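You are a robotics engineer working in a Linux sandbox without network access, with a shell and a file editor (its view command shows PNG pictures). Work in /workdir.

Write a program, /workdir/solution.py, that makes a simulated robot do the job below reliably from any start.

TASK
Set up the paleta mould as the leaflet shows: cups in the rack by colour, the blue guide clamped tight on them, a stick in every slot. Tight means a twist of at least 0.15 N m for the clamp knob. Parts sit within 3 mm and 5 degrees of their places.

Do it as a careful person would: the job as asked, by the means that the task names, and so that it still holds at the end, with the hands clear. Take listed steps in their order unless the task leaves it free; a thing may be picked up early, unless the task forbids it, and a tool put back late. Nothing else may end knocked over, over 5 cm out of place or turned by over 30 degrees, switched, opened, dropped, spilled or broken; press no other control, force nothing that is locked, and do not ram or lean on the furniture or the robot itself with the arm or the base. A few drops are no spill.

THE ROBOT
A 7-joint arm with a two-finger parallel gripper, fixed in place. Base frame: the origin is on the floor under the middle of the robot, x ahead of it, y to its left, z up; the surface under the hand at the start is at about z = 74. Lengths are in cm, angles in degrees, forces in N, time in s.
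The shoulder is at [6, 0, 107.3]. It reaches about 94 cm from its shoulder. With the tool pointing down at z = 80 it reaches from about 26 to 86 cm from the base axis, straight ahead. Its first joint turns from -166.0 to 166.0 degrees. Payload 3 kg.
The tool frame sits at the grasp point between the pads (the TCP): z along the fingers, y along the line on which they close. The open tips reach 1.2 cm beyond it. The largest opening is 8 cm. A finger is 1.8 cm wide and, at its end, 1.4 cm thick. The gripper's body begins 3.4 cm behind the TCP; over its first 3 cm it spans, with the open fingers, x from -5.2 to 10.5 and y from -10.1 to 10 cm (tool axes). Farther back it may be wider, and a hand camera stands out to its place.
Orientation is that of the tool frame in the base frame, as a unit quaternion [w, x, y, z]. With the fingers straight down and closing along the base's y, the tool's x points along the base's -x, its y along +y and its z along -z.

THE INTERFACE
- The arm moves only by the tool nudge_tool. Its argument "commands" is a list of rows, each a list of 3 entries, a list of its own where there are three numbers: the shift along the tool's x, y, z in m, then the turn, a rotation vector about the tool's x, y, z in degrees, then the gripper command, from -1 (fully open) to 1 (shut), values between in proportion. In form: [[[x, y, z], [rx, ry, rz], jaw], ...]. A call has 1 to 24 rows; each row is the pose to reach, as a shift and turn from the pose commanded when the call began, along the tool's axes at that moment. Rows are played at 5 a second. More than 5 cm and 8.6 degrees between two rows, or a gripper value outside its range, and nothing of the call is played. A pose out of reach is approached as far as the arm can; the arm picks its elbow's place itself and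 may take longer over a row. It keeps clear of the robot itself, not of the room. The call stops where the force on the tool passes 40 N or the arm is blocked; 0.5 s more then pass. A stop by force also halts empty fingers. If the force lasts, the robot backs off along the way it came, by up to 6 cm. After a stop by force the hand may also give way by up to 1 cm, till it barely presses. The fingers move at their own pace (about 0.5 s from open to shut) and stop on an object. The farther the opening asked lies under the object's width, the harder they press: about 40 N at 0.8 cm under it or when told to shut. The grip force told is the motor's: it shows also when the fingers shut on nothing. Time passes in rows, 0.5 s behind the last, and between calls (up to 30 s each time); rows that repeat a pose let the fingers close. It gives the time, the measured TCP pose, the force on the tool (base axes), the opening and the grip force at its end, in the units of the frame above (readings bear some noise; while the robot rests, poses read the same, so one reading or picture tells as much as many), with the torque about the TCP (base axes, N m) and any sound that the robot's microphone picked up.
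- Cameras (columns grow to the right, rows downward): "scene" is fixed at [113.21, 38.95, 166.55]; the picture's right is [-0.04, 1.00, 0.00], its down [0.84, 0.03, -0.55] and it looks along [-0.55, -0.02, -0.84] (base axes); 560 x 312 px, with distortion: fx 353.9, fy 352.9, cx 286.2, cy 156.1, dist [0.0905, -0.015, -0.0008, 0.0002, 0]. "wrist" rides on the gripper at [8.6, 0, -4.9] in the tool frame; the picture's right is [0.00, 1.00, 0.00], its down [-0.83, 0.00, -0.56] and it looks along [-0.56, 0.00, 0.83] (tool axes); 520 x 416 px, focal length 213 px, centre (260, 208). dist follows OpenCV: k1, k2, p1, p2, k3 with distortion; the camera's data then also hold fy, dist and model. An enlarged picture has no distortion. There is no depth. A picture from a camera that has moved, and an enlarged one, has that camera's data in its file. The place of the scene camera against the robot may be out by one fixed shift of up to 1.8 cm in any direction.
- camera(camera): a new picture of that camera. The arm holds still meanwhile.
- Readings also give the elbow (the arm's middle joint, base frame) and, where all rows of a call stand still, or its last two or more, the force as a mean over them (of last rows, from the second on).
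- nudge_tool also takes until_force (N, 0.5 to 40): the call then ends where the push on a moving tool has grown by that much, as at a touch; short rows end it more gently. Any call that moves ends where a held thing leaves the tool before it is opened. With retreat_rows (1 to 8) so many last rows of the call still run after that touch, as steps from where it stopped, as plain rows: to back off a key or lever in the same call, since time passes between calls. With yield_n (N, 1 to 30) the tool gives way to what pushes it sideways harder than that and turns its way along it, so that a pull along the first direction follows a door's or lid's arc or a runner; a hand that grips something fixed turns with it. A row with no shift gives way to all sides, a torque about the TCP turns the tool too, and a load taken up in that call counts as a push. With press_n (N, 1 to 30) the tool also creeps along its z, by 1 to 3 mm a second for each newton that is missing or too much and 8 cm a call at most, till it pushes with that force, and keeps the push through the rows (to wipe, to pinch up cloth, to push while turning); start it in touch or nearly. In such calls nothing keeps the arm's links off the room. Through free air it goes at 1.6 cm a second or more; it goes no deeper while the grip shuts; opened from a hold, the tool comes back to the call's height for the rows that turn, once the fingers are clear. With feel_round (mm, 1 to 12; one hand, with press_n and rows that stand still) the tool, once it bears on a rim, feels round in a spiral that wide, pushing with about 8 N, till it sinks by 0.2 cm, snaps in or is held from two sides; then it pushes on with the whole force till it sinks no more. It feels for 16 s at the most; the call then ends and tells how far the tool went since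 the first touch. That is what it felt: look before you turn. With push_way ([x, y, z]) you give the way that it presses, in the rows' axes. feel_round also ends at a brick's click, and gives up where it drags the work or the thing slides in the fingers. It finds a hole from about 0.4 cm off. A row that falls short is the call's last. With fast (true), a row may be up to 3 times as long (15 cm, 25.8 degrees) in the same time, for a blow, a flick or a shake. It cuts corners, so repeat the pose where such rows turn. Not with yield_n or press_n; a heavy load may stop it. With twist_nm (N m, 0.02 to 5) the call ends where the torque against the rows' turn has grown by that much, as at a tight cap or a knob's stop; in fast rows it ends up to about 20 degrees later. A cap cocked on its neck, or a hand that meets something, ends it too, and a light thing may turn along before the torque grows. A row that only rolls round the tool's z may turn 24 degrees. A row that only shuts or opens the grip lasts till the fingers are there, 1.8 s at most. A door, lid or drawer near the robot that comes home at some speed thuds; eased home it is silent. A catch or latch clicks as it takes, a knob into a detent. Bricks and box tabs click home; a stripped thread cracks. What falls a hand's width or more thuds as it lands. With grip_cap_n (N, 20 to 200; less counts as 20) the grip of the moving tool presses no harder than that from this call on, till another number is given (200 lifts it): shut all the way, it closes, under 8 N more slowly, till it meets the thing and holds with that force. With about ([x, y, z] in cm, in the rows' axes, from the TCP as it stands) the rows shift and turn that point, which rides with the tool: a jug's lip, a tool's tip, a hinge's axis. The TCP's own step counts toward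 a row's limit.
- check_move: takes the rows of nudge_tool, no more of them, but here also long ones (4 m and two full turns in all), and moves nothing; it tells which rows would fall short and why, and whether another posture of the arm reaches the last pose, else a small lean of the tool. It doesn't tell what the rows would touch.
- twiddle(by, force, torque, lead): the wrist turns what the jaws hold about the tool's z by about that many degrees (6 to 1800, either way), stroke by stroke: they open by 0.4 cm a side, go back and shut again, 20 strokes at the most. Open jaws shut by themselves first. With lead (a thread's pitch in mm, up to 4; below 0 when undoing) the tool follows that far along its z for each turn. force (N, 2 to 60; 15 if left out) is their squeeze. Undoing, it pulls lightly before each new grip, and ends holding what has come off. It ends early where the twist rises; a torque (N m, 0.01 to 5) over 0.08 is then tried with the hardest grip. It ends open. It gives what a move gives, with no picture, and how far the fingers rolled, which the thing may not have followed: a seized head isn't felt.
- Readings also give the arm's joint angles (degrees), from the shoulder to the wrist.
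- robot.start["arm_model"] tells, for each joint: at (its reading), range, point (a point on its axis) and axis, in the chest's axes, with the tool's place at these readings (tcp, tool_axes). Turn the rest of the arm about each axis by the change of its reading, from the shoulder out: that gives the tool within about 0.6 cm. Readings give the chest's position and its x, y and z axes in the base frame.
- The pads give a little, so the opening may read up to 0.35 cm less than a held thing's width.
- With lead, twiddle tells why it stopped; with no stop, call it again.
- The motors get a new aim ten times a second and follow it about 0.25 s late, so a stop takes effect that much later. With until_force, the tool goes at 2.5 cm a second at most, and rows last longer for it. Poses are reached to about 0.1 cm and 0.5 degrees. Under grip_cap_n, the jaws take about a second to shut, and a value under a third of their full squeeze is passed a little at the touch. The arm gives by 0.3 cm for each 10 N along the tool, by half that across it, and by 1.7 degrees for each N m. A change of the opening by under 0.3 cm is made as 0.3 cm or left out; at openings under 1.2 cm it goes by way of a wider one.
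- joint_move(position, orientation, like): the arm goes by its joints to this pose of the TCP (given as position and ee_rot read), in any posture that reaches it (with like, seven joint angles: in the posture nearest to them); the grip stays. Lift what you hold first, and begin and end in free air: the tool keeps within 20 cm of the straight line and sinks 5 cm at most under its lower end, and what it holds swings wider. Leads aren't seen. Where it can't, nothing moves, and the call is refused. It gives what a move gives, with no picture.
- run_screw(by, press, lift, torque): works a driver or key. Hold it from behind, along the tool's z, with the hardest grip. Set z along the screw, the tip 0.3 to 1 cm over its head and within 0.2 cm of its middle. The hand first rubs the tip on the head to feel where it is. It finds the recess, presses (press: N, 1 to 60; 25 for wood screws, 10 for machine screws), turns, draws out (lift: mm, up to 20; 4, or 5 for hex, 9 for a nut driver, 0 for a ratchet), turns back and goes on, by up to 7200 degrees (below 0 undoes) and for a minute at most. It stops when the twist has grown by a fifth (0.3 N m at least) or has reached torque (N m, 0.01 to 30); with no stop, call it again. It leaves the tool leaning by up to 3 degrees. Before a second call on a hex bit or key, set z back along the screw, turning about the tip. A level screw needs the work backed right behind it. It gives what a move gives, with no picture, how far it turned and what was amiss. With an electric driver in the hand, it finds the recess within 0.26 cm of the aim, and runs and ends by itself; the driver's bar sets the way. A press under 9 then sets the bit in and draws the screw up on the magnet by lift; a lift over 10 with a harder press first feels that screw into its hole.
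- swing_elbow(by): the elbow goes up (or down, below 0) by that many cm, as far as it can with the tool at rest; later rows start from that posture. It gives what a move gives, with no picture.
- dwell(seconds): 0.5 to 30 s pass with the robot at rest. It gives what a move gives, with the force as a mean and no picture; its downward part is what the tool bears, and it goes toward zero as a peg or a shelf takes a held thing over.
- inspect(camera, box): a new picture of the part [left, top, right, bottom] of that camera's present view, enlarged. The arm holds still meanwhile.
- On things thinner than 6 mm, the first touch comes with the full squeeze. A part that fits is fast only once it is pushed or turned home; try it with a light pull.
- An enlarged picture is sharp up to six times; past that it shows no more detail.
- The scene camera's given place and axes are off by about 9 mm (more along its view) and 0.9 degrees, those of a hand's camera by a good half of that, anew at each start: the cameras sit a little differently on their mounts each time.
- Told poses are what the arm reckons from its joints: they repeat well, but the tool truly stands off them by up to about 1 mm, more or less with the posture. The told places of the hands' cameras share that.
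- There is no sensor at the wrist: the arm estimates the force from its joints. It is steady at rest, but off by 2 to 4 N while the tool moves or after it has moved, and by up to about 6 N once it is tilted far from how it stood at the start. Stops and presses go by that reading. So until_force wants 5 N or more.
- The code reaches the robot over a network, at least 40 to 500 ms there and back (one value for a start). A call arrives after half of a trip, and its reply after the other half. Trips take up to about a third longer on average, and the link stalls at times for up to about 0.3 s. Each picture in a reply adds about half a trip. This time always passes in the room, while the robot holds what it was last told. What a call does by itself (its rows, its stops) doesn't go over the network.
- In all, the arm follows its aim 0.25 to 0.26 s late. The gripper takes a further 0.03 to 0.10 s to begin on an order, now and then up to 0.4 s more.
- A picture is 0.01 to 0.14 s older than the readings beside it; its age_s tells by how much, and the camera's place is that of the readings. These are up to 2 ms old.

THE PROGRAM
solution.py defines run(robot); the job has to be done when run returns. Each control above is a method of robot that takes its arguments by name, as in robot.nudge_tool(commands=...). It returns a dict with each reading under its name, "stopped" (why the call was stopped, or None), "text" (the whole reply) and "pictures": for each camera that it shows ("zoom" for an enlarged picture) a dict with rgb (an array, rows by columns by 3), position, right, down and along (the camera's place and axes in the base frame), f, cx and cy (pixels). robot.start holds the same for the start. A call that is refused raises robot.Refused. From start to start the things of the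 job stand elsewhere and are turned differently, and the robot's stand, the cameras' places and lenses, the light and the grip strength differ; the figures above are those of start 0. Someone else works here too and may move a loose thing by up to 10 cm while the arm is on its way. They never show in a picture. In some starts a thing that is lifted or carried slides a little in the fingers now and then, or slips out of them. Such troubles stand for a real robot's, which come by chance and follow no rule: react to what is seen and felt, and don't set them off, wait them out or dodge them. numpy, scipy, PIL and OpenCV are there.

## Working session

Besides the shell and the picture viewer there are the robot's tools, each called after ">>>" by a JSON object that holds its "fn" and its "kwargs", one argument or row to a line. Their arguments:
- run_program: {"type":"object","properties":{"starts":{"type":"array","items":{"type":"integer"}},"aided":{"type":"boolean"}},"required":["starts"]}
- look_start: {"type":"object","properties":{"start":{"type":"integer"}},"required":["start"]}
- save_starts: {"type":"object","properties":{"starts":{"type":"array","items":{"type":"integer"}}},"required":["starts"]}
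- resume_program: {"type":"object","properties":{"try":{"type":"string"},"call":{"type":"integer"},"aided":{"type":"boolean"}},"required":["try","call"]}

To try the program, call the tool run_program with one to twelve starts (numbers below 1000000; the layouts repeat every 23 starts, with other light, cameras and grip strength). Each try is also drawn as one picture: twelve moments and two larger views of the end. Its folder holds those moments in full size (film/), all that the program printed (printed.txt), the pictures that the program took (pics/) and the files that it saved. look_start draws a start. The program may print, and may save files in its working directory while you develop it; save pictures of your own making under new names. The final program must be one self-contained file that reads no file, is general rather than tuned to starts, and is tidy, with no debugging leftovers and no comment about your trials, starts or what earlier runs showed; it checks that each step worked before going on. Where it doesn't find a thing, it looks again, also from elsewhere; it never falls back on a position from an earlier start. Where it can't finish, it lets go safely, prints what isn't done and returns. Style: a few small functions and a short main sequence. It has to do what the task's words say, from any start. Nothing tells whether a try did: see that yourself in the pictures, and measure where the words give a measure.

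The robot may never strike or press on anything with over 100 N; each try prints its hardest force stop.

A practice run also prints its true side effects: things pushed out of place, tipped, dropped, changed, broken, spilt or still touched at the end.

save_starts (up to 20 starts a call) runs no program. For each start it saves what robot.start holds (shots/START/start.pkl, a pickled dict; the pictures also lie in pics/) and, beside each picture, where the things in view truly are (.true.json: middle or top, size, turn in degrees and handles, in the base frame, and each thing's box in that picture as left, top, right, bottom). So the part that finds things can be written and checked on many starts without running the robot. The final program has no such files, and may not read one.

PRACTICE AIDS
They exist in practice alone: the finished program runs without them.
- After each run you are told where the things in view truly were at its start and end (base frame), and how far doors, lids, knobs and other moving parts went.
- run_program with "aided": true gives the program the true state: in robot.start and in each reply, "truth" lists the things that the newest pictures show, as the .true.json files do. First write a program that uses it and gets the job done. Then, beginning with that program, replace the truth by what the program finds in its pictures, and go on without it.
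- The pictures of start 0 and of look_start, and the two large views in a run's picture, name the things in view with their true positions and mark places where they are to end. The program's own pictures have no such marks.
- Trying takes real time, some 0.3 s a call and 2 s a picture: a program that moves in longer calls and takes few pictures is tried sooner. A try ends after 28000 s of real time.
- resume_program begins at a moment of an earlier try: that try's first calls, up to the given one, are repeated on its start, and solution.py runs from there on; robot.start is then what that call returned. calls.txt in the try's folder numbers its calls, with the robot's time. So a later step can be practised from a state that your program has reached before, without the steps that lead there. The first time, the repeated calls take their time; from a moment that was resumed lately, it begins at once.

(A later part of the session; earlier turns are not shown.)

```bash
cd /workdir; for d in runs/021_*; do echo "== $d"; grep -E '  !|TROUBLE|Error|Trouble|CHECK|bystander|END|sight [0-9]|seated guide' $d/out.txt | cut -c1-230; done
```

```text
== runs/021_start10
[1]   ! nudge_tool t=1.6 None {"joints allow a turn about the tool's z of": [60.0, -320.0]} [22.68, 36.67, 116.01] 8.0
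[2]   ! camera t=0.0 None {'taken': ''} None None
[3]   ! nudge_tool t=7.1 None {"joints allow a turn about the tool's z of": [120.0, -240.0]} [7.48, 57.61, 96.59] 8.0
[4]   ! camera t=0.0 None {'taken': ''} None None
[5]   ! inspect t=0.0 None {'2.97 times; it has an f, cx and cy of its own': ''} None None
[6]   ! nudge_tool t=11.1 None {"joints allow a turn about the tool's z of": [190.0, -180.0]} [19.46, 61.02, 94.92] 8.0
[7]   ! camera t=0.0 None {'taken': ''} None None
[8]   ! inspect t=0.0 None {'3.50 times; it has an f, cx and cy of its own': ''} None None
[9]   ! inspect t=0.0 None {'1.38 times; it has an f, cx and cy of its own': ''} None None
[10]   ! nudge_tool t=17.7 None {"joints allow a turn about the tool's z of": [60.0, -310.0]} [-4.18, 61.34, 94.85] 8.0
[11]   ! camera t=0.0 None {'taken': ''} None None
[12]   ! inspect t=0.0 None {'3.18 times; it has an f, cx and cy of its own': ''} None None
[13]   ! inspect t=0.0 None {'1.39 times; it has an f, cx and cy of its own': ''} None None
[14]   ! nudge_tool t=22.2 None {"joints allow a turn about the tool's z of": [120.0, -230.0]} [7.71, 62.54, 99.78] 8.0
[15]   ! camera t=0.0 None {'taken': ''} None None
[16]   ! inspect t=0.0 None {'3.10 times; it has an f, cx and cy of its own': ''} None None
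[17]   ! inspect t=0.0 None {'1.52 times; it has an f, cx and cy of its own': ''} None None
[18]   ! nudge_tool t=26.2 None {"joints allow a turn about the tool's z of": [60.0, -290.0]} [-17.26, 63.68, 99.33] 8.0
[19]   ! camera t=0.0 None {'taken': ''} None None
[20]   ! nudge_tool t=31.0 None {"joints allow a turn about the tool's z of": [180.0, -170.0]} [-1.0, 66.63, 99.35] 8.0
[21]   ! camera t=0.0 None {'taken': ''} None None
[22]   ! inspect t=0.0 None {'1.95 times; it has an f, cx and cy of its own': ''} None None
[23]   ! nudge_tool t=35.4 None {"joints allow a turn about the tool's z of": [190.0, -150.0]} [41.09, 55.28, 102.57] 8.0
[24]   ! camera t=0.0 None {'taken': ''} None None
[25]   ! nudge_tool t=39.2 None {"joints allow a turn about the tool's z of": [130.0, -220.0]} [37.09, 57.02, 103.11] 8.0
[26]   ! camera t=0.0 None {'taken': ''} None None
[27]   ! nudge_tool t=42.9 None {"joints allow a turn about the tool's z of": [60.0, -290.0]} [33.41, 62.53, 102.27] 8.0
[28]   ! camera t=0.0 None {'taken': ''} None None
[29]   ! camera t=0.0 None {'taken': ''} None None
[30]   ! inspect t=0.0 None {'2.84 times; it has an f, cx and cy of its own': ''} None None
[31]   ! nudge_tool t=62.8 None {"joints allow a turn about the tool's z of": [60.0, -290.0]} [33.4, 62.53, 102.28] 3.83
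[32]   ! nudge_tool t=66.2 None {"joints allow a turn about the tool's z of": [150.0, -220.0]} [28.09, 68.02, 87.55] 3.83
[33]   ! camera t=0.0 None {'taken': ''} None None
[34]   ! inspect t=0.0 None {'2.42 times; it has an f, cx and cy of its own': ''} None None
[35]   ! nudge_tool t=68.5 None {"joints allow a turn about the tool's z of": [140.0, -230.0]} [28.15, 67.86, 86.4] 3.83
[36]   ! nudge_tool t=70.8 None {"joints allow a turn about the tool's z of": [140.0, -230.0]} [28.16, 67.9, 82.94] 3.83
[37]   ! nudge_tool t=72.8 None {"joints allow a turn about the tool's z of": [140.0, -230.0]} [28.16, 67.9, 82.96] 2.46
[38]   ! nudge_tool t=74.6 None {"joints allow a turn about the tool's z of": [140.0, -230.0]} [28.15, 67.9, 86.46] 2.46
[39]   ! camera t=0.0 None {'taken': ''} None None
[40]   ! inspect t=0.0 None {'1.77 times; it has an f, cx and cy of its own': ''} None None
[41]   ! nudge_tool t=77.2 None {"joints allow a turn about the tool's z of": [130.0, -220.0]} [28.19, 67.9, 95.37] 2.46
[42]   ! nudge_tool t=81.0 None {"joints allow a turn about the tool's z of": [210.0, -150.0]} [9.19, 59.74, 95.51] 2.46
[43]   ! swing_elbow t=82.0 None {'out of reach, approached as far as the arm can': 'row 1'} [9.2, 59.78, 95.53] 2.46
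[44]   ! nudge_tool t=83.0 None {"joints allow a turn about the tool's z of": [210.0, -150.0]} [9.33, 59.65, 93.57] 2.46
[45]   ! camera t=0.0 None {'taken': ''} None None
[46]   ! inspect t=0.0 None {'1.80 times; it has an f, cx and cy of its own': ''} None None
[47]   ! nudge_tool t=85.1 None {"joints allow a turn about the tool's z of": [220.0, -150.0]} [9.16, 59.6, 93.31] 2.46
[48]   ! nudge_tool t=90.7 None {"joints allow a turn about the tool's z of": [230.0, -150.0]} [9.15, 59.64, 83.49] 2.46
[49]   ! nudge_tool t=91.9 None {"joints allow a turn about the tool's z of": [230.0, -150.0]} [9.13, 59.65, 83.43] 2.46
[50]   ! nudge_tool t=93.9 None {"joints allow a turn about the tool's z of": [230.0, -150.0]} [9.12, 59.65, 83.43] 3.86
[51]   ! nudge_tool t=95.4 None {"joints allow a turn about the tool's z of": [230.0, -150.0]} [9.1, 59.63, 87.86] 3.86
[52]   ! camera t=0.0 None {'taken': ''} None None
[53]   ! inspect t=0.0 None {'2.42 times; it has an f, cx and cy of its own': ''} None None
[54]   ! nudge_tool t=99.5 None {"joints allow a turn about the tool's z of": [230.0, -150.0]} [9.1, 59.64, 87.85] 3.86
[55]   ! nudge_tool t=102.5 None {"joints allow a turn about the tool's z of": [180.0, -190.0]} [44.27, 58.73, 87.46] 3.86
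[56]   ! camera t=0.0 None {'taken': ''} None None
[57]   ! inspect t=0.0 None {'2.43 times; it has an f, cx and cy of its own': ''} None None
[58]   ! nudge_tool t=104.6 None {"joints allow a turn about the tool's z of": [180.0, -190.0]} [44.11, 58.76, 86.46] 3.86
[59]   ! nudge_tool t=107.0 None {"joints allow a turn about the tool's z of": [180.0, -190.0]} [44.13, 58.74, 82.83] 3.86
[60]   ! nudge_tool t=109.0 None {"joints allow a turn about the tool's z of": [180.0, -190.0]} [44.13, 58.73, 82.83] 2.46
[61]   ! nudge_tool t=110.8 None {"joints allow a turn about the tool's z of": [180.0, -190.0]} [44.12, 58.71, 86.37] 2.46
[62]   ! camera t=0.0 None {'taken': ''} None None
[63]   ! inspect t=0.0 None {'1.77 times; it has an f, cx and cy of its own': ''} None None
[64]   ! nudge_tool t=113.3 None {"joints allow a turn about the tool's z of": [170.0, -180.0]} [44.12, 58.74, 95.33] 2.46
[65]   ! nudge_tool t=117.2 None {"joints allow a turn about the tool's z of": [200.0, -160.0]} [-3.22, 54.39, 95.33] 2.46
[66]   ! swing_elbow t=118.3 None {'out of reach, approached as far as the arm can': 'row 1'} [-3.23, 54.41, 95.35] 2.46
[67]   ! nudge_tool t=119.3 None {"joints allow a turn about the tool's z of": [200.0, -160.0]} [-3.36, 54.42, 93.5] 2.46
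[68]   ! camera t=0.0 None {'taken': ''} None None
[69]   ! inspect t=0.0 None {'1.77 times; it has an f, cx and cy of its own': ''} None None
[70]   ! nudge_tool t=121.5 None {"joints allow a turn about the tool's z of": [200.0, -170.0]} [-3.27, 54.44, 93.19] 2.46
[71]   ! nudge_tool t=127.1 None {"joints allow a turn about the tool's z of": [210.0, -170.0]} [-3.33, 54.45, 83.39] 2.46
[72]   ! nudge_tool t=128.3 None {"joints allow a turn about the tool's z of": [210.0, -170.0]} [-3.37, 54.45, 83.3] 2.46
[73]   ! nudge_tool t=130.4 None {"joints allow a turn about the tool's z of": [210.0, -170.0]} [-3.37, 54.44, 83.3] 3.86
[74]   ! nudge_tool t=131.9 None {"joints allow a turn about the tool's z of": [200.0, -170.0]} [-3.41, 54.6, 87.8] 3.86
[75]   ! camera t=0.0 None {'taken': ''} None None
[76]   ! inspect t=0.0 None {'2.40 times; it has an f, cx and cy of its own': ''} None None
[77]   ! nudge_tool t=135.6 None {"joints allow a turn about the tool's z of": [200.0, -170.0]} [-3.42, 54.6, 87.79] 3.86
[78]   ! nudge_tool t=136.7 None {"joints allow a turn about the tool's z of": [200.0, -170.0]} [-3.44, 54.6, 89.55] 3.86
[79]   ! nudge_tool t=142.3 None {"joints allow a turn about the tool's z of": [160.0, -230.0]} [28.98, 53.6, 89.34] 3.86
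[80]   ! nudge_tool t=144.2 None {"joints allow a turn about the tool's z of": [150.0, -250.0]} [36.68, 50.58, 89.55] 3.86
[81]   ! nudge_tool t=145.3 None {"joints allow a turn about the tool's z of": [150.0, -250.0]} [36.7, 50.52, 87.5] 3.86
[82]   ! camera t=0.0 None {'taken': ''} None None
[83]   ! inspect t=0.0 None {'2.42 times; it has an f, cx and cy of its own': ''} None None
[84]   ! nudge_tool t=147.4 None {"joints allow a turn about the tool's z of": [150.0, -240.0]} [36.71, 50.56, 86.49] 3.86
[85]   ! nudge_tool t=149.7 None {"joints allow a turn about the tool's z of": [150.0, -240.0]} [36.58, 50.49, 82.92] 3.86
[86]   ! nudge_tool t=151.7 None {"joints allow a turn about the tool's z of": [150.0, -240.0]} [36.59, 50.5, 82.93] 2.46
[87]   ! nudge_tool t=153.6 None {"joints allow a turn about the tool's z of": [150.0, -240.0]} [36.61, 50.51, 86.41] 2.46
[88]   ! camera t=0.0 None {'taken': ''} None None
[89]   ! inspect t=0.0 None {'1.77 times; it has an f, cx and cy of its own': ''} None None
[90]   ! nudge_tool t=156.3 None {"joints allow a turn about the tool's z of": [120.0, -210.0]} [36.57, 50.44, 98.38] 2.46
[91]   ! nudge_tool t=161.9 None {"joints allow a turn about the tool's z of": [190.0, -140.0]} [9.62, 55.21, 98.46] 2.46
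[92]   ! nudge_tool t=163.9 None {"joints allow a turn about the tool's z of": [200.0, -120.0]} [3.03, 54.48, 98.44] 2.46
[93]   ! swing_elbow t=165.0 None {'out of reach, approached as far as the arm can': 'row 1'} [3.06, 54.48, 98.43] 2.46
[94]   ! nudge_tool t=166.2 None {"joints allow a turn about the tool's z of": [200.0, -130.0]} [3.03, 54.42, 93.5] 2.46
[95]   ! camera t=0.0 None {'taken': ''} None None
[96]   ! inspect t=0.0 None {'1.79 times; it has an f, cx and cy of its own': ''} None None
[97]   ! nudge_tool t=168.2 None {"joints allow a turn about the tool's z of": [200.0, -130.0]} [2.97, 54.46, 93.23] 2.46
[98]   ! nudge_tool t=173.9 None {"joints allow a turn about the tool's z of": [220.0, -160.0]} [3.01, 54.44, 83.52] 2.46
[99]   ! nudge_tool t=175.1 None {"joints allow a turn about the tool's z of": [220.0, -160.0]} [3.0, 54.41, 83.41] 2.46
[100]   ! nudge_tool t=176.7 None {"joints allow a turn about the tool's z of": [220.0, -160.0]} [3.03, 54.42, 83.33] 3.86
[101]   ! nudge_tool t=178.3 None {"joints allow a turn about the tool's z of": [210.0, -160.0]} [2.97, 54.44, 87.97] 3.86
[102]   ! camera t=0.0 None {'taken': ''} None None
[103]   ! inspect t=0.0 None {'2.42 times; it has an f, cx and cy of its own': ''} None None
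[104]   ! nudge_tool t=181.6 None {"joints allow a turn about the tool's z of": [210.0, -160.0]} [2.97, 54.45, 87.95] 3.86
[105]   ! nudge_tool t=182.6 None {"joints allow a turn about the tool's z of": [210.0, -160.0]} [2.99, 54.4, 89.39] 3.86
[106]   ! nudge_tool t=185.3 None {"joints allow a turn about the tool's z of": [260.0, -130.0]} [33.36, 60.6, 89.44] 3.86
[107]   ! nudge_tool t=186.3 None {"joints allow a turn about the tool's z of": [260.0, -130.0]} [33.49, 60.58, 87.45] 3.86
[108]   ! camera t=0.0 None {'taken': ''} None None
[109]   ! inspect t=0.0 None {'2.43 times; it has an f, cx and cy of its own': ''} None None
[110]   ! nudge_tool t=188.5 None {"joints allow a turn about the tool's z of": [260.0, -120.0]} [33.49, 60.37, 86.52] 3.86
[111]   ! nudge_tool t=190.9 None {"joints allow a turn about the tool's z of": [260.0, -120.0]} [33.36, 60.49, 82.86] 3.86
[112]   ! nudge_tool t=192.7 None {"joints allow a turn about the tool's z of": [260.0, -120.0]} [33.37, 60.48, 82.86] 2.46
[113]   ! nudge_tool t=194.5 None {"joints allow a turn about the tool's z of": [260.0, -120.0]} [33.38, 60.47, 86.39] 2.46
[114]   ! camera t=0.0 None {'taken': ''} None None
[115]   ! inspect t=0.0 None {'1.77 times; it has an f, cx and cy of its own': ''} None None
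[116]   ! nudge_tool t=197.0 None {"joints allow a turn about the tool's z of": [260.0, -120.0]} [33.37, 60.45, 95.35] 2.46
[117]   ! nudge_tool t=199.1 None {"joints allow a turn about the tool's z of": [220.0, -120.0]} [15.21, 59.63, 95.45] 2.46
[118]   ! nudge_tool t=200.0 None {"joints allow a turn about the tool's z of": [230.0, -120.0]} [15.23, 59.61, 93.44] 2.46
[119]   ! camera t=0.0 None {'taken': ''} None None
[120]   ! inspect t=0.0 None {'1.77 times; it has an f, cx and cy of its own': ''} None None
[121]   ! nudge_tool t=202.1 None {"joints allow a turn about the tool's z of": [230.0, -140.0]} [15.24, 59.62, 93.1] 2.46
[122]   ! nudge_tool t=207.7 None {"joints allow a turn about the tool's z of": [240.0, -140.0]} [15.17, 59.64, 83.44] 2.46
[123]   ! nudge_tool t=208.9 None {"joints allow a turn about the tool's z of": [240.0, -140.0]} [15.15, 59.65, 83.36] 2.46
[124]   ! nudge_tool t=210.3 None {"joints allow a turn about the tool's z of": [240.0, -140.0]} [15.14, 59.71, 83.32] 3.86
[125]   ! nudge_tool t=211.9 None {"joints allow a turn about the tool's z of": [240.0, -140.0]} [15.17, 59.69, 87.87] 3.86
[126]   ! camera t=0.0 None {'taken': ''} None None
[127]   ! inspect t=0.0 None {'2.42 times; it has an f, cx and cy of its own': ''} None None
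[128]   ! nudge_tool t=214.8 None {"joints allow a turn about the tool's z of": [240.0, -140.0]} [15.17, 59.7, 87.87] 3.86
[129]   ! nudge_tool t=215.8 None {"joints allow a turn about the tool's z of": [240.0, -140.0]} [15.16, 59.69, 89.47] 3.86
[130]   ! nudge_tool t=219.0 None {"joints allow a turn about the tool's z of": [180.0, -210.0]} [27.61, 55.13, 89.51] 3.86
[131]   ! nudge_tool t=220.0 None {"joints allow a turn about the tool's z of": [190.0, -210.0]} [27.65, 55.07, 87.47] 3.86
[132]   ! camera t=0.0 None {'taken': ''} None None
[133]   ! inspect t=0.0 None {'2.42 times; it has an f, cx and cy of its own': ''} None None
[134]   ! nudge_tool t=222.0 None {"joints allow a turn about the tool's z of": [180.0, -210.0]} [27.67, 54.99, 86.47] 3.86
[135]   ! nudge_tool t=224.2 None {"joints allow a turn about the tool's z of": [180.0, -210.0]} [27.58, 54.94, 83.57] 3.86
[136]   ! nudge_tool t=226.1 None {"joints allow a turn about the tool's z of": [180.0, -210.0]} [27.58, 54.93, 83.58] 2.41
[137]   ! nudge_tool t=227.9 None {"joints allow a turn about the tool's z of": [180.0, -210.0]} [27.58, 54.93, 87.07] 2.41
[138]   ! camera t=0.0 None {'taken': ''} None None
[139]   ! inspect t=0.0 None {'1.87 times; it has an f, cx and cy of its own': ''} None None
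[140]   ! nudge_tool t=230.8 None {"joints allow a turn about the tool's z of": [150.0, -180.0]} [27.54, 54.88, 99.05] 2.41
[141]   ! nudge_tool t=235.6 None {"joints allow a turn about the tool's z of": [30.0, -290.0]} [8.89, 54.37, 98.99] 2.41
[142]   ! nudge_tool t=236.9 None {"joints allow a turn about the tool's z of": [30.0, -300.0]} [8.9, 54.28, 94.15] 2.41
[143]   ! camera t=0.0 None {'taken': ''} None None
[144]   ! inspect t=0.0 None {'1.87 times; it has an f, cx and cy of its own': ''} None None
[145]   ! nudge_tool t=239.0 None {"joints allow a turn about the tool's z of": [30.0, -300.0]} [8.9, 54.27, 93.82] 2.41
[146]   ! nudge_tool t=242.0 stopped in row 11: the force on the tool changed by as much as was asked; the commanded pose now lies on the r {"joints allow a turn about the tool's z of": [40.0, -330.0], 'stopped in row 11': "the fo
< truncated lines 149-2484 >
....68] 0.13
[481]   ! nudge_tool t=1125.8 None {"joints allow a turn about the tool's z of": [180.0, -150.0]} [56.27, 31.34, 101.68] 0.13
[482]   ! nudge_tool t=1129.0 None {"joints allow a turn about the tool's z of": [200.0, -120.0]} [54.49, 0.45, 101.62] 0.13
[483]   ! swing_elbow t=1130.3 None {'out of reach, approached as far as the arm can': 'row 1'} [54.48, 0.43, 101.6] 0.13
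[484]   ! nudge_tool t=1131.6 None {"joints allow a turn about the tool's z of": [200.0, -120.0]} [54.46, 0.48, 98.28] 0.13
[485]   ! camera t=0.0 None {'taken': ''} None None
[486]   ! inspect t=0.0 None {'4.25 times; it has an f, cx and cy of its own': ''} None None
[487]   ! nudge_tool t=1134.2 None {"joints allow a turn about the tool's z of": [200.0, -120.0]} [54.23, 0.38, 97.14] 0.13
[488]   ! camera t=0.0 None {'taken': ''} None None
[489]   ! inspect t=0.0 None {'4.47 times; it has an f, cx and cy of its own': ''} None None
[490]   ! nudge_tool t=1137.0 None {"joints allow a turn about the tool's z of": [200.0, -120.0]} [54.31, 0.44, 96.85] 0.13
[491]   ! nudge_tool t=1138.4 stopped in row 3: the force on the tool changed by as much as was asked; the commanded pose now lies on the ro {"joints allow a turn about the tool's z of": [200.0, -120.0], 'stopped in row 3': "the f
[492]   ! nudge_tool t=1139.8 None {"joints allow a turn about the tool's z of": [200.0, -120.0]} [54.21, 0.38, 97.53] 0.13
[493]   ! camera t=0.0 None {'taken': ''} None None
[494]   ! inspect t=0.0 None {'4.33 times; it has an f, cx and cy of its own': ''} None None
[495]   ! nudge_tool t=1142.6 None {"joints allow a turn about the tool's z of": [200.0, -120.0]} [54.3, 0.49, 97.07] 0.13
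[496]   ! camera t=0.0 None {'taken': ''} None None
[497]   ! inspect t=0.0 None {'4.43 times; it has an f, cx and cy of its own': ''} None None
[498]   ! nudge_tool t=1145.4 None {"joints allow a turn about the tool's z of": [200.0, -120.0]} [54.28, 0.41, 96.83] 0.13
[499]   ! nudge_tool t=1151.5 stopped in row 24: the force on the tool changed by as much as was asked; the commanded pose now lies on the r {"joints allow a turn about the tool's z of": [250.0, -120.0], 'stopped in row 24': "the 
[500]   ! nudge_tool t=1153.2 None {"joints allow a turn about the tool's z of": [250.0, -120.0]} [54.31, 0.34, 87.24] 1.52
[501]   ! nudge_tool t=1154.8 None {"joints allow a turn about the tool's z of": [210.0, -110.0]} [54.24, 0.3, 91.08] 1.52
[502]   ! camera t=0.0 None {'taken': ''} None None
[503]   ! inspect t=0.0 None {'2.99 times; it has an f, cx and cy of its own': ''} None None
[504]   ! nudge_tool t=1157.6 None {"joints allow a turn about the tool's z of": [210.0, -110.0]} [54.25, 0.3, 91.06] 1.52
[505]   ! nudge_tool t=1160.9 None {"joints allow a turn about the tool's z of": [210.0, -180.0]} [62.01, 31.48, 90.04] 1.52
[506]   ! nudge_tool t=1162.1 None {"joints allow a turn about the tool's z of": [210.0, -180.0]} [62.2, 31.27, 89.93] 1.52
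[507]   ! nudge_tool t=1163.4 None {"joints allow a turn about the tool's z of": [210.0, -180.0]} [62.19, 31.27, 88.96] 1.52
[508]   ! nudge_tool t=1165.7 None {"joints allow a turn about the tool's z of": [210.0, -180.0]} [62.13, 31.35, 86.09] 1.52
[509]   ! nudge_tool t=1167.5 None {"joints allow a turn about the tool's z of": [210.0, -180.0]} [62.14, 31.35, 86.11] 0.13
[510]   ! nudge_tool t=1169.4 None {"joints allow a turn about the tool's z of": [210.0, -180.0]} [62.12, 31.31, 89.62] 0.13
[511]   ! nudge_tool t=1171.0 None {"joints allow a turn about the tool's z of": [210.0, -150.0]} [62.1, 31.31, 95.59] 0.13
[512]   ! nudge_tool t=1174.0 None {"joints allow a turn about the tool's z of": [210.0, -110.0]} [59.56, 0.44, 98.34] 0.13
[513]   ! swing_elbow t=1175.4 None {'out of reach, approached as far as the arm can': 'row 1'} [59.57, 0.48, 98.34] 0.13
[514]   ! camera t=0.0 None {'taken': ''} None None
[515]   ! inspect t=0.0 None {'4.25 times; it has an f, cx and cy of its own': ''} None None
[516]   ! nudge_tool t=1178.1 None {"joints allow a turn about the tool's z of": [210.0, -110.0]} [59.47, 0.35, 97.14] 0.13
[517]   ! camera t=0.0 None {'taken': ''} None None
[518]   ! inspect t=0.0 None {'4.43 times; it has an f, cx and cy of its own': ''} None None
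[519]   ! nudge_tool t=1180.9 None {"joints allow a turn about the tool's z of": [210.0, -110.0]} [59.51, 0.38, 97.04] 0.13
[520]   ! camera t=0.0 None {'taken': ''} None None
[521]   ! inspect t=0.0 None {'4.47 times; it has an f, cx and cy of its own': ''} None None
[522]   ! nudge_tool t=1183.8 None {"joints allow a turn about the tool's z of": [240.0, -110.0]} [59.51, 0.42, 96.84] 0.13
[523]   ! nudge_tool t=1189.7 None {"joints allow a turn about the tool's z of": [250.0, -120.0]} [59.49, 0.37, 87.04] 0.13
[524]   ! nudge_tool t=1191.1 None {"joints allow a turn about the tool's z of": [250.0, -120.0]} [59.49, 0.36, 87.04] 0.13
[525]   ! nudge_tool t=1192.6 None {"joints allow a turn about the tool's z of": [250.0, -120.0]} [59.5, 0.34, 86.92] 1.55
[526]   ! nudge_tool t=1194.2 None {"joints allow a turn about the tool's z of": [250.0, -120.0]} [59.48, 0.36, 90.85] 1.55
[527]   ! camera t=0.0 None {'taken': ''} None None
[528]   ! inspect t=0.0 None {'2.95 times; it has an f, cx and cy of its own': ''} None None
[529]   ! nudge_tool t=1197.2 None {"joints allow a turn about the tool's z of": [250.0, -120.0]} [59.48, 0.35, 90.83] 1.55
[530]   ! nudge_tool t=1200.6 None {"joints allow a turn about the tool's z of": [210.0, -160.0]} [56.06, 36.12, 90.0] 1.55
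[531]   ! nudge_tool t=1202.2 None {"joints allow a turn about the tool's z of": [210.0, -190.0]} [56.14, 36.08, 88.96] 1.55
[532]   ! nudge_tool t=1204.5 None {"joints allow a turn about the tool's z of": [210.0, -190.0]} [56.14, 36.13, 86.16] 1.55
[533]   ! nudge_tool t=1206.2 None {"joints allow a turn about the tool's z of": [210.0, -190.0]} [56.15, 36.13, 86.17] 0.13
[534]   ! nudge_tool t=1208.2 None {"joints allow a turn about the tool's z of": [210.0, -160.0]} [56.12, 36.14, 89.68] 0.13
[535]   ! nudge_tool t=1210.3 None {"joints allow a turn about the tool's z of": [200.0, -150.0]} [56.05, 36.07, 101.67] 0.13
[536]   ! nudge_tool t=1213.4 None {"joints allow a turn about the tool's z of": [190.0, -130.0]} [54.38, 7.29, 101.58] 0.13
[537]   ! swing_elbow t=1214.8 None {'out of reach, approached as far as the arm can': 'row 1'} [54.35, 7.32, 101.6] 0.13
[538]   ! nudge_tool t=1216.1 None {"joints allow a turn about the tool's z of": [200.0, -130.0]} [54.42, 7.18, 98.3] 0.13
[539]   ! camera t=0.0 None {'taken': ''} None None
[540]   ! inspect t=0.0 None {'4.25 times; it has an f, cx and cy of its own': ''} None None
[541]   ! nudge_tool t=1218.8 None {"joints allow a turn about the tool's z of": [200.0, -130.0]} [54.32, 7.25, 97.09] 0.13
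[542]   ! camera t=0.0 None {'taken': ''} None None
[543]   ! inspect t=0.0 None {'4.43 times; it has an f, cx and cy of its own': ''} None None
[544]   ! nudge_tool t=1221.6 None {"joints allow a turn about the tool's z of": [200.0, -170.0]} [54.31, 7.28, 96.76] 0.13
[545]   ! nudge_tool t=1227.4 None {"joints allow a turn about the tool's z of": [240.0, -120.0]} [54.31, 7.25, 87.11] 0.13
[546]   ! nudge_tool t=1228.7 None {"joints allow a turn about the tool's z of": [240.0, -120.0]} [54.33, 7.26, 87.08] 0.13
[547]   ! nudge_tool t=1230.5 None {"joints allow a turn about the tool's z of": [240.0, -120.0]} [54.32, 7.26, 86.95] 1.55
[548]   ! nudge_tool t=1232.0 None {"joints allow a turn about the tool's z of": [240.0, -120.0]} [54.32, 7.2, 90.91] 1.55
[549]   ! camera t=0.0 None {'taken': ''} None None
[550]   ! inspect t=0.0 None {'2.97 times; it has an f, cx and cy of its own': ''} None None
[551]   ! nudge_tool t=1234.8 None {"joints allow a turn about the tool's z of": [240.0, -120.0]} [54.31, 7.2, 90.89] 1.55
[552]   ! nudge_tool t=1237.6 None {"joints allow a turn about the tool's z of": [210.0, -180.0]} [62.17, 36.19, 89.93] 1.55
[553]   ! swing_elbow t=1239.2 None {'out of reach, approached as far as the arm can': 'row 1'} [62.21, 36.14, 89.94] 1.55
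[554]   ! nudge_tool t=1240.5 None {"joints allow a turn about the tool's z of": [200.0, -180.0]} [62.15, 36.07, 88.97] 1.55
[555]   ! nudge_tool t=1242.8 None {"joints allow a turn about the tool's z of": [200.0, -180.0]} [62.19, 36.14, 86.18] 1.55
[556]   ! nudge_tool t=1244.5 None {"joints allow a turn about the tool's z of": [200.0, -180.0]} [62.19, 36.14, 86.19] 0.13
[557]   ! nudge_tool t=1246.6 None {"joints allow a turn about the tool's z of": [200.0, -180.0]} [62.23, 36.17, 89.67] 0.13
[558]   ! nudge_tool t=1248.2 None {"joints allow a turn about the tool's z of": [200.0, -160.0]} [62.19, 36.15, 95.65] 0.13
[559]   ! nudge_tool t=1251.0 None {"joints allow a turn about the tool's z of": [200.0, -120.0]} [59.51, 7.29, 98.43] 0.13
[560]   ! camera t=0.0 None {'taken': ''} None None
[561]   ! inspect t=0.0 None {'4.20 times; it has an f, cx and cy of its own': ''} None None
[562]   ! nudge_tool t=1254.6 None {"joints allow a turn about the tool's z of": [200.0, -120.0]} [59.52, 7.17, 97.01] 0.13
[563]   ! camera t=0.0 None {'taken': ''} None None
[564]   ! inspect t=0.0 None {'4.47 times; it has an f, cx and cy of its own': ''} None None
[565]   ! nudge_tool t=1257.3 None {"joints allow a turn about the tool's z of": [200.0, -120.0]} [59.53, 7.19, 97.13] 0.13
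[566]   ! camera t=0.0 None {'taken': ''} None None
[567]   ! inspect t=0.0 None {'4.47 times; it has an f, cx and cy of its own': ''} None None
[568]   ! nudge_tool t=1260.1 None {"joints allow a turn about the tool's z of": [200.0, -120.0]} [59.51, 7.2, 96.79] 0.13
[569]   ! nudge_tool t=1265.8 None {"joints allow a turn about the tool's z of": [240.0, -130.0]} [59.5, 7.22, 87.17] 0.13
[570]   ! nudge_tool t=1267.4 None {"joints allow a turn about the tool's z of": [240.0, -130.0]} [59.46, 7.17, 87.09] 0.13
[571]   ! nudge_tool t=1268.9 None {"joints allow a turn about the tool's z of": [240.0, -130.0]} [59.5, 7.15, 87.0] 1.55
[572]   ! nudge_tool t=1270.5 None {"joints allow a turn about the tool's z of": [240.0, -130.0]} [59.45, 7.13, 90.81] 1.55
[573]   ! camera t=0.0 None {'taken': ''} None None
[574]   ! inspect t=0.0 None {'2.95 times; it has an f, cx and cy of its own': ''} None None
[575]   ! nudge_tool t=1273.5 None {"joints allow a turn about the tool's z of": [240.0, -130.0]} [59.45, 7.13, 90.8] 1.55
[576]   ! nudge_tool t=1276.7 None {"joints allow a turn about the tool's z of": [200.0, -190.0]} [56.1, 39.99, 89.91] 1.55
[577]   ! nudge_tool t=1278.0 None {"joints allow a turn about the tool's z of": [200.0, -190.0]} [56.21, 39.98, 88.93] 1.55
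[578]   ! nudge_tool t=1280.2 None {"joints allow a turn about the tool's z of": [200.0, -190.0]} [56.15, 40.03, 86.12] 1.55
[579]   ! nudge_tool t=1282.0 None {"joints allow a turn about the tool's z of": [200.0, -190.0]} [56.14, 40.04, 86.15] 0.13
[580]   ! nudge_tool t=1284.0 None {"joints allow a turn about the tool's z of": [200.0, -190.0]} [56.14, 40.03, 89.68] 0.13
[581]   ! nudge_tool t=1286.1 None {"joints allow a turn about the tool's z of": [200.0, -160.0]} [56.1, 40.01, 101.63] 0.13
[582]   ! nudge_tool t=1288.6 None {"joints allow a turn about the tool's z of": [190.0, -130.0]} [54.37, 13.18, 101.6] 0.13
[583]   ! nudge_tool t=1290.0 None {"joints allow a turn about the tool's z of": [190.0, -130.0]} [54.48, 13.17, 98.34] 0.13
[584]   ! camera t=0.0 None {'taken': ''} None None
[585]   ! inspect t=0.0 None {'4.20 times; it has an f, cx and cy of its own': ''} None None
[586]   ! nudge_tool t=1292.8 None {"joints allow a turn about the tool's z of": [190.0, -130.0]} [54.33, 13.15, 97.08] 0.13
[587]   ! camera t=0.0 None {'taken': ''} None None
[588]   ! inspect t=0.0 None {'4.47 times; it has an f, cx and cy of its own': ''} None None
[589]   ! nudge_tool t=1295.6 None {"joints allow a turn about the tool's z of": [190.0, -130.0]} [54.36, 13.09, 96.83] 0.13
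[590]   ! nudge_tool t=1301.4 None {"joints allow a turn about the tool's z of": [230.0, -140.0]} [54.36, 13.04, 87.2] 0.13
[591]   ! nudge_tool t=1303.1 stopped in row 2: the force on the tool changed by as much as was asked; the commanded pose now lies on the ro {"joints allow a turn about the tool's z of": [230.0, -140.0], 'stopped in row 2': "the f
[592]   ! nudge_tool t=1304.9 None {"joints allow a turn about the tool's z of": [230.0, -140.0]} [54.31, 13.15, 87.2] 1.55
[593]   ! nudge_tool t=1306.5 None {"joints allow a turn about the tool's z of": [200.0, -130.0]} [54.32, 13.13, 90.95] 1.55
[594]   ! camera t=0.0 None {'taken': ''} None None
[595]   ! inspect t=0.0 None {'2.99 times; it has an f, cx and cy of its own': ''} None None
[596]   ! nudge_tool t=1309.3 None {"joints allow a turn about the tool's z of": [200.0, -130.0]} [54.32, 13.13, 90.94] 1.55
[597]   ! nudge_tool t=1313.1 None {"joints allow a turn about the tool's z of": [200.0, -180.0]} [62.23, 39.96, 89.95] 1.55
[598]   ! nudge_tool t=1315.2 None {"joints allow a turn about the tool's z of": [200.0, -180.0]} [62.09, 40.08, 88.94] 1.55
[599]   ! nudge_tool t=1317.5 None {"joints allow a turn about the tool's z of": [200.0, -180.0]} [62.24, 39.98, 86.15] 1.55
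[600]   ! nudge_tool t=1319.3 None {"joints allow a turn about the tool's z of": [200.0, -180.0]} [62.22, 39.99, 86.15] 0.13
[601]   ! nudge_tool t=1321.2 None {"joints allow a turn about the tool's z of": [200.0, -180.0]} [62.24, 40.02, 89.68] 0.13
[602]   ! nudge_tool t=1322.4 None {"joints allow a turn about the tool's z of": [200.0, -180.0]} [62.21, 39.96, 91.62] 0.13
[603]   ! nudge_tool t=1325.3 None {"joints allow a turn about the tool's z of": [200.0, -130.0]} [59.79, 13.22, 98.33] 0.13
[604]   ! camera t=0.0 None {'taken': ''} None None
[605]   ! inspect t=0.0 None {'4.20 times; it has an f, cx and cy of its own': ''} None None
[606]   ! nudge_tool t=1327.9 None {"joints allow a turn about the tool's z of": [200.0, -130.0]} [59.53, 13.13, 97.14] 0.13
[607]   ! camera t=0.0 None {'taken': ''} None None
[608]   ! inspect t=0.0 None {'4.47 times; it has an f, cx and cy of its own': ''} None None
[609]   ! nudge_tool t=1332.0 None {"joints allow a turn about the tool's z of": [200.0, -130.0]} [59.62, 13.03, 96.83] 0.13
[610]   ! nudge_tool t=1338.2 None {"joints allow a turn about the tool's z of": [230.0, -170.0]} [59.53, 13.07, 87.09] 0.13
[611]   ! nudge_tool t=1339.7 None {"joints allow a turn about the tool's z of": [230.0, -170.0]} [59.53, 13.07, 87.05] 0.13
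[612]   ! nudge_tool t=1341.4 None {"joints allow a turn about the tool's z of": [230.0, -170.0]} [59.48, 13.09, 86.92] 1.55
[613]   ! nudge_tool t=1343.2 None {"joints allow a turn about the tool's z of": [230.0, -130.0]} [59.49, 13.09, 90.84] 1.55
[614]   ! camera t=0.0 None {'taken': ''} None None
[615]   ! inspect t=0.0 None {'2.97 times; it has an f, cx and cy of its own': ''} None None
[616]   ! nudge_tool t=1346.8 None {"joints allow a turn about the tool's z of": [190.0, -130.0]} [59.5, 13.12, 102.84] 1.55
[616] END cpu 192.56
```

```bash
cd /workdir; nproc; free -g | head -2; ls runs | tail -8; for d in runs/021_*; do echo "== $d"; [ -f $d/out.txt ] && grep -E 'left the tool|TROUBLE|Error|Trouble|CHECK|bystander|END|sight [0-9]|seated guide' $d/out.txt | cut -c1-150; done; cat runs/021_start*/out.txt | grep '  !' | grep -oE "'[a-z][a-z ,]+':" | sort | uniq -c | sort -rn | head -20
```

```text
2
               total        used        free      shared  buff/cache   available
Mem:               3           0           3           0           0           3
019_start1
020_start1
021_start10
021_start2
021_start3
021_start4
021_start5
021_start6
== runs/021_start10
[297] CHECKPOINT cups
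[313] sight 0.5 [-0.   -0.05  0.    0.    0.   -0.01]
[320] seated guide 0.66 [ 0.    0.11 -0.01  0.2  -0.3   0.09]
[320] CHECKPOINT guide
[408] CHECKPOINT knobs
[423] CHECKPOINT sticks
[515] TROUBLE the fingers met something at the stick [  -0.84   32.25   11.76 -125.89  127.5    -1.77] 1.54
ValueError: operands could not be broadcast together with shapes (28,28,28) (28,28,28,3) 
== runs/021_start2
[160]   ! nudge_tool t=234.7 stopped in row 4: the held thing left the tool; the commanded pose is now the measured one {"joints allow a turn about th
[160] TROUBLE a move was stopped: stopped in row 4: the held thing left the tool; the commanded pose is now the measured one [  5.08 -37.97  19.49 -29
[487] CHECKPOINT cups
[502] sight 0.48 [ 0.01  0.13  0.    0.    0.   -0.12]
[513] seated guide 0.66 [-0.03 -0.01  0.02 -0.05 -0.48  0.05]
[513] CHECKPOINT guide
    raise Trouble(f"the {thing.name} is out of reach")
<run_path>.Trouble: the knob is out of reach
== runs/021_start3
[200] TROUBLE the purple cup would not go into its place [   2.79    9.48   15.71 -128.   -126.49   -2.28] 2.42
== runs/021_start4
[88]   ! nudge_tool t=163.7 stopped in row 5: the held thing left the tool; the commanded pose is now the measured one {"joints allow a turn about the
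[88] TROUBLE the green cup is not in the hand [  15.84  -28.     11.21   99.36 -150.09   -0.18] 1.47
== runs/021_start5
[219] CHECKPOINT cups
[234] sight 0.46 [0.   0.03 0.   0.   0.   0.02]
[241] seated guide 0.66 [ 0.06  0.09  0.08  0.24 -0.35  0.2 ]
[241] CHECKPOINT guide
== runs/021_start6
[223] CHECKPOINT cups
[239] sight 0.48 [-0.01 -0.09  0.    0.    0.   -0.2 ]
[246] seated guide 0.66 [-0.06 -0.09 -0.03  0.2  -0.58  0.04]
[246] CHECKPOINT guide
[321] TROUBLE the knob would not go into its place [  -0.32  -14.09   14.37   23.01 -178.41    0.36] 2.74
[413] CHECKPOINT knobs
[426] CHECKPOINT sticks
[616] END cpu 192.56
    522 'taken':
     78 'out of reach, approached as far as the arm can':
      7 'stops so far':
```

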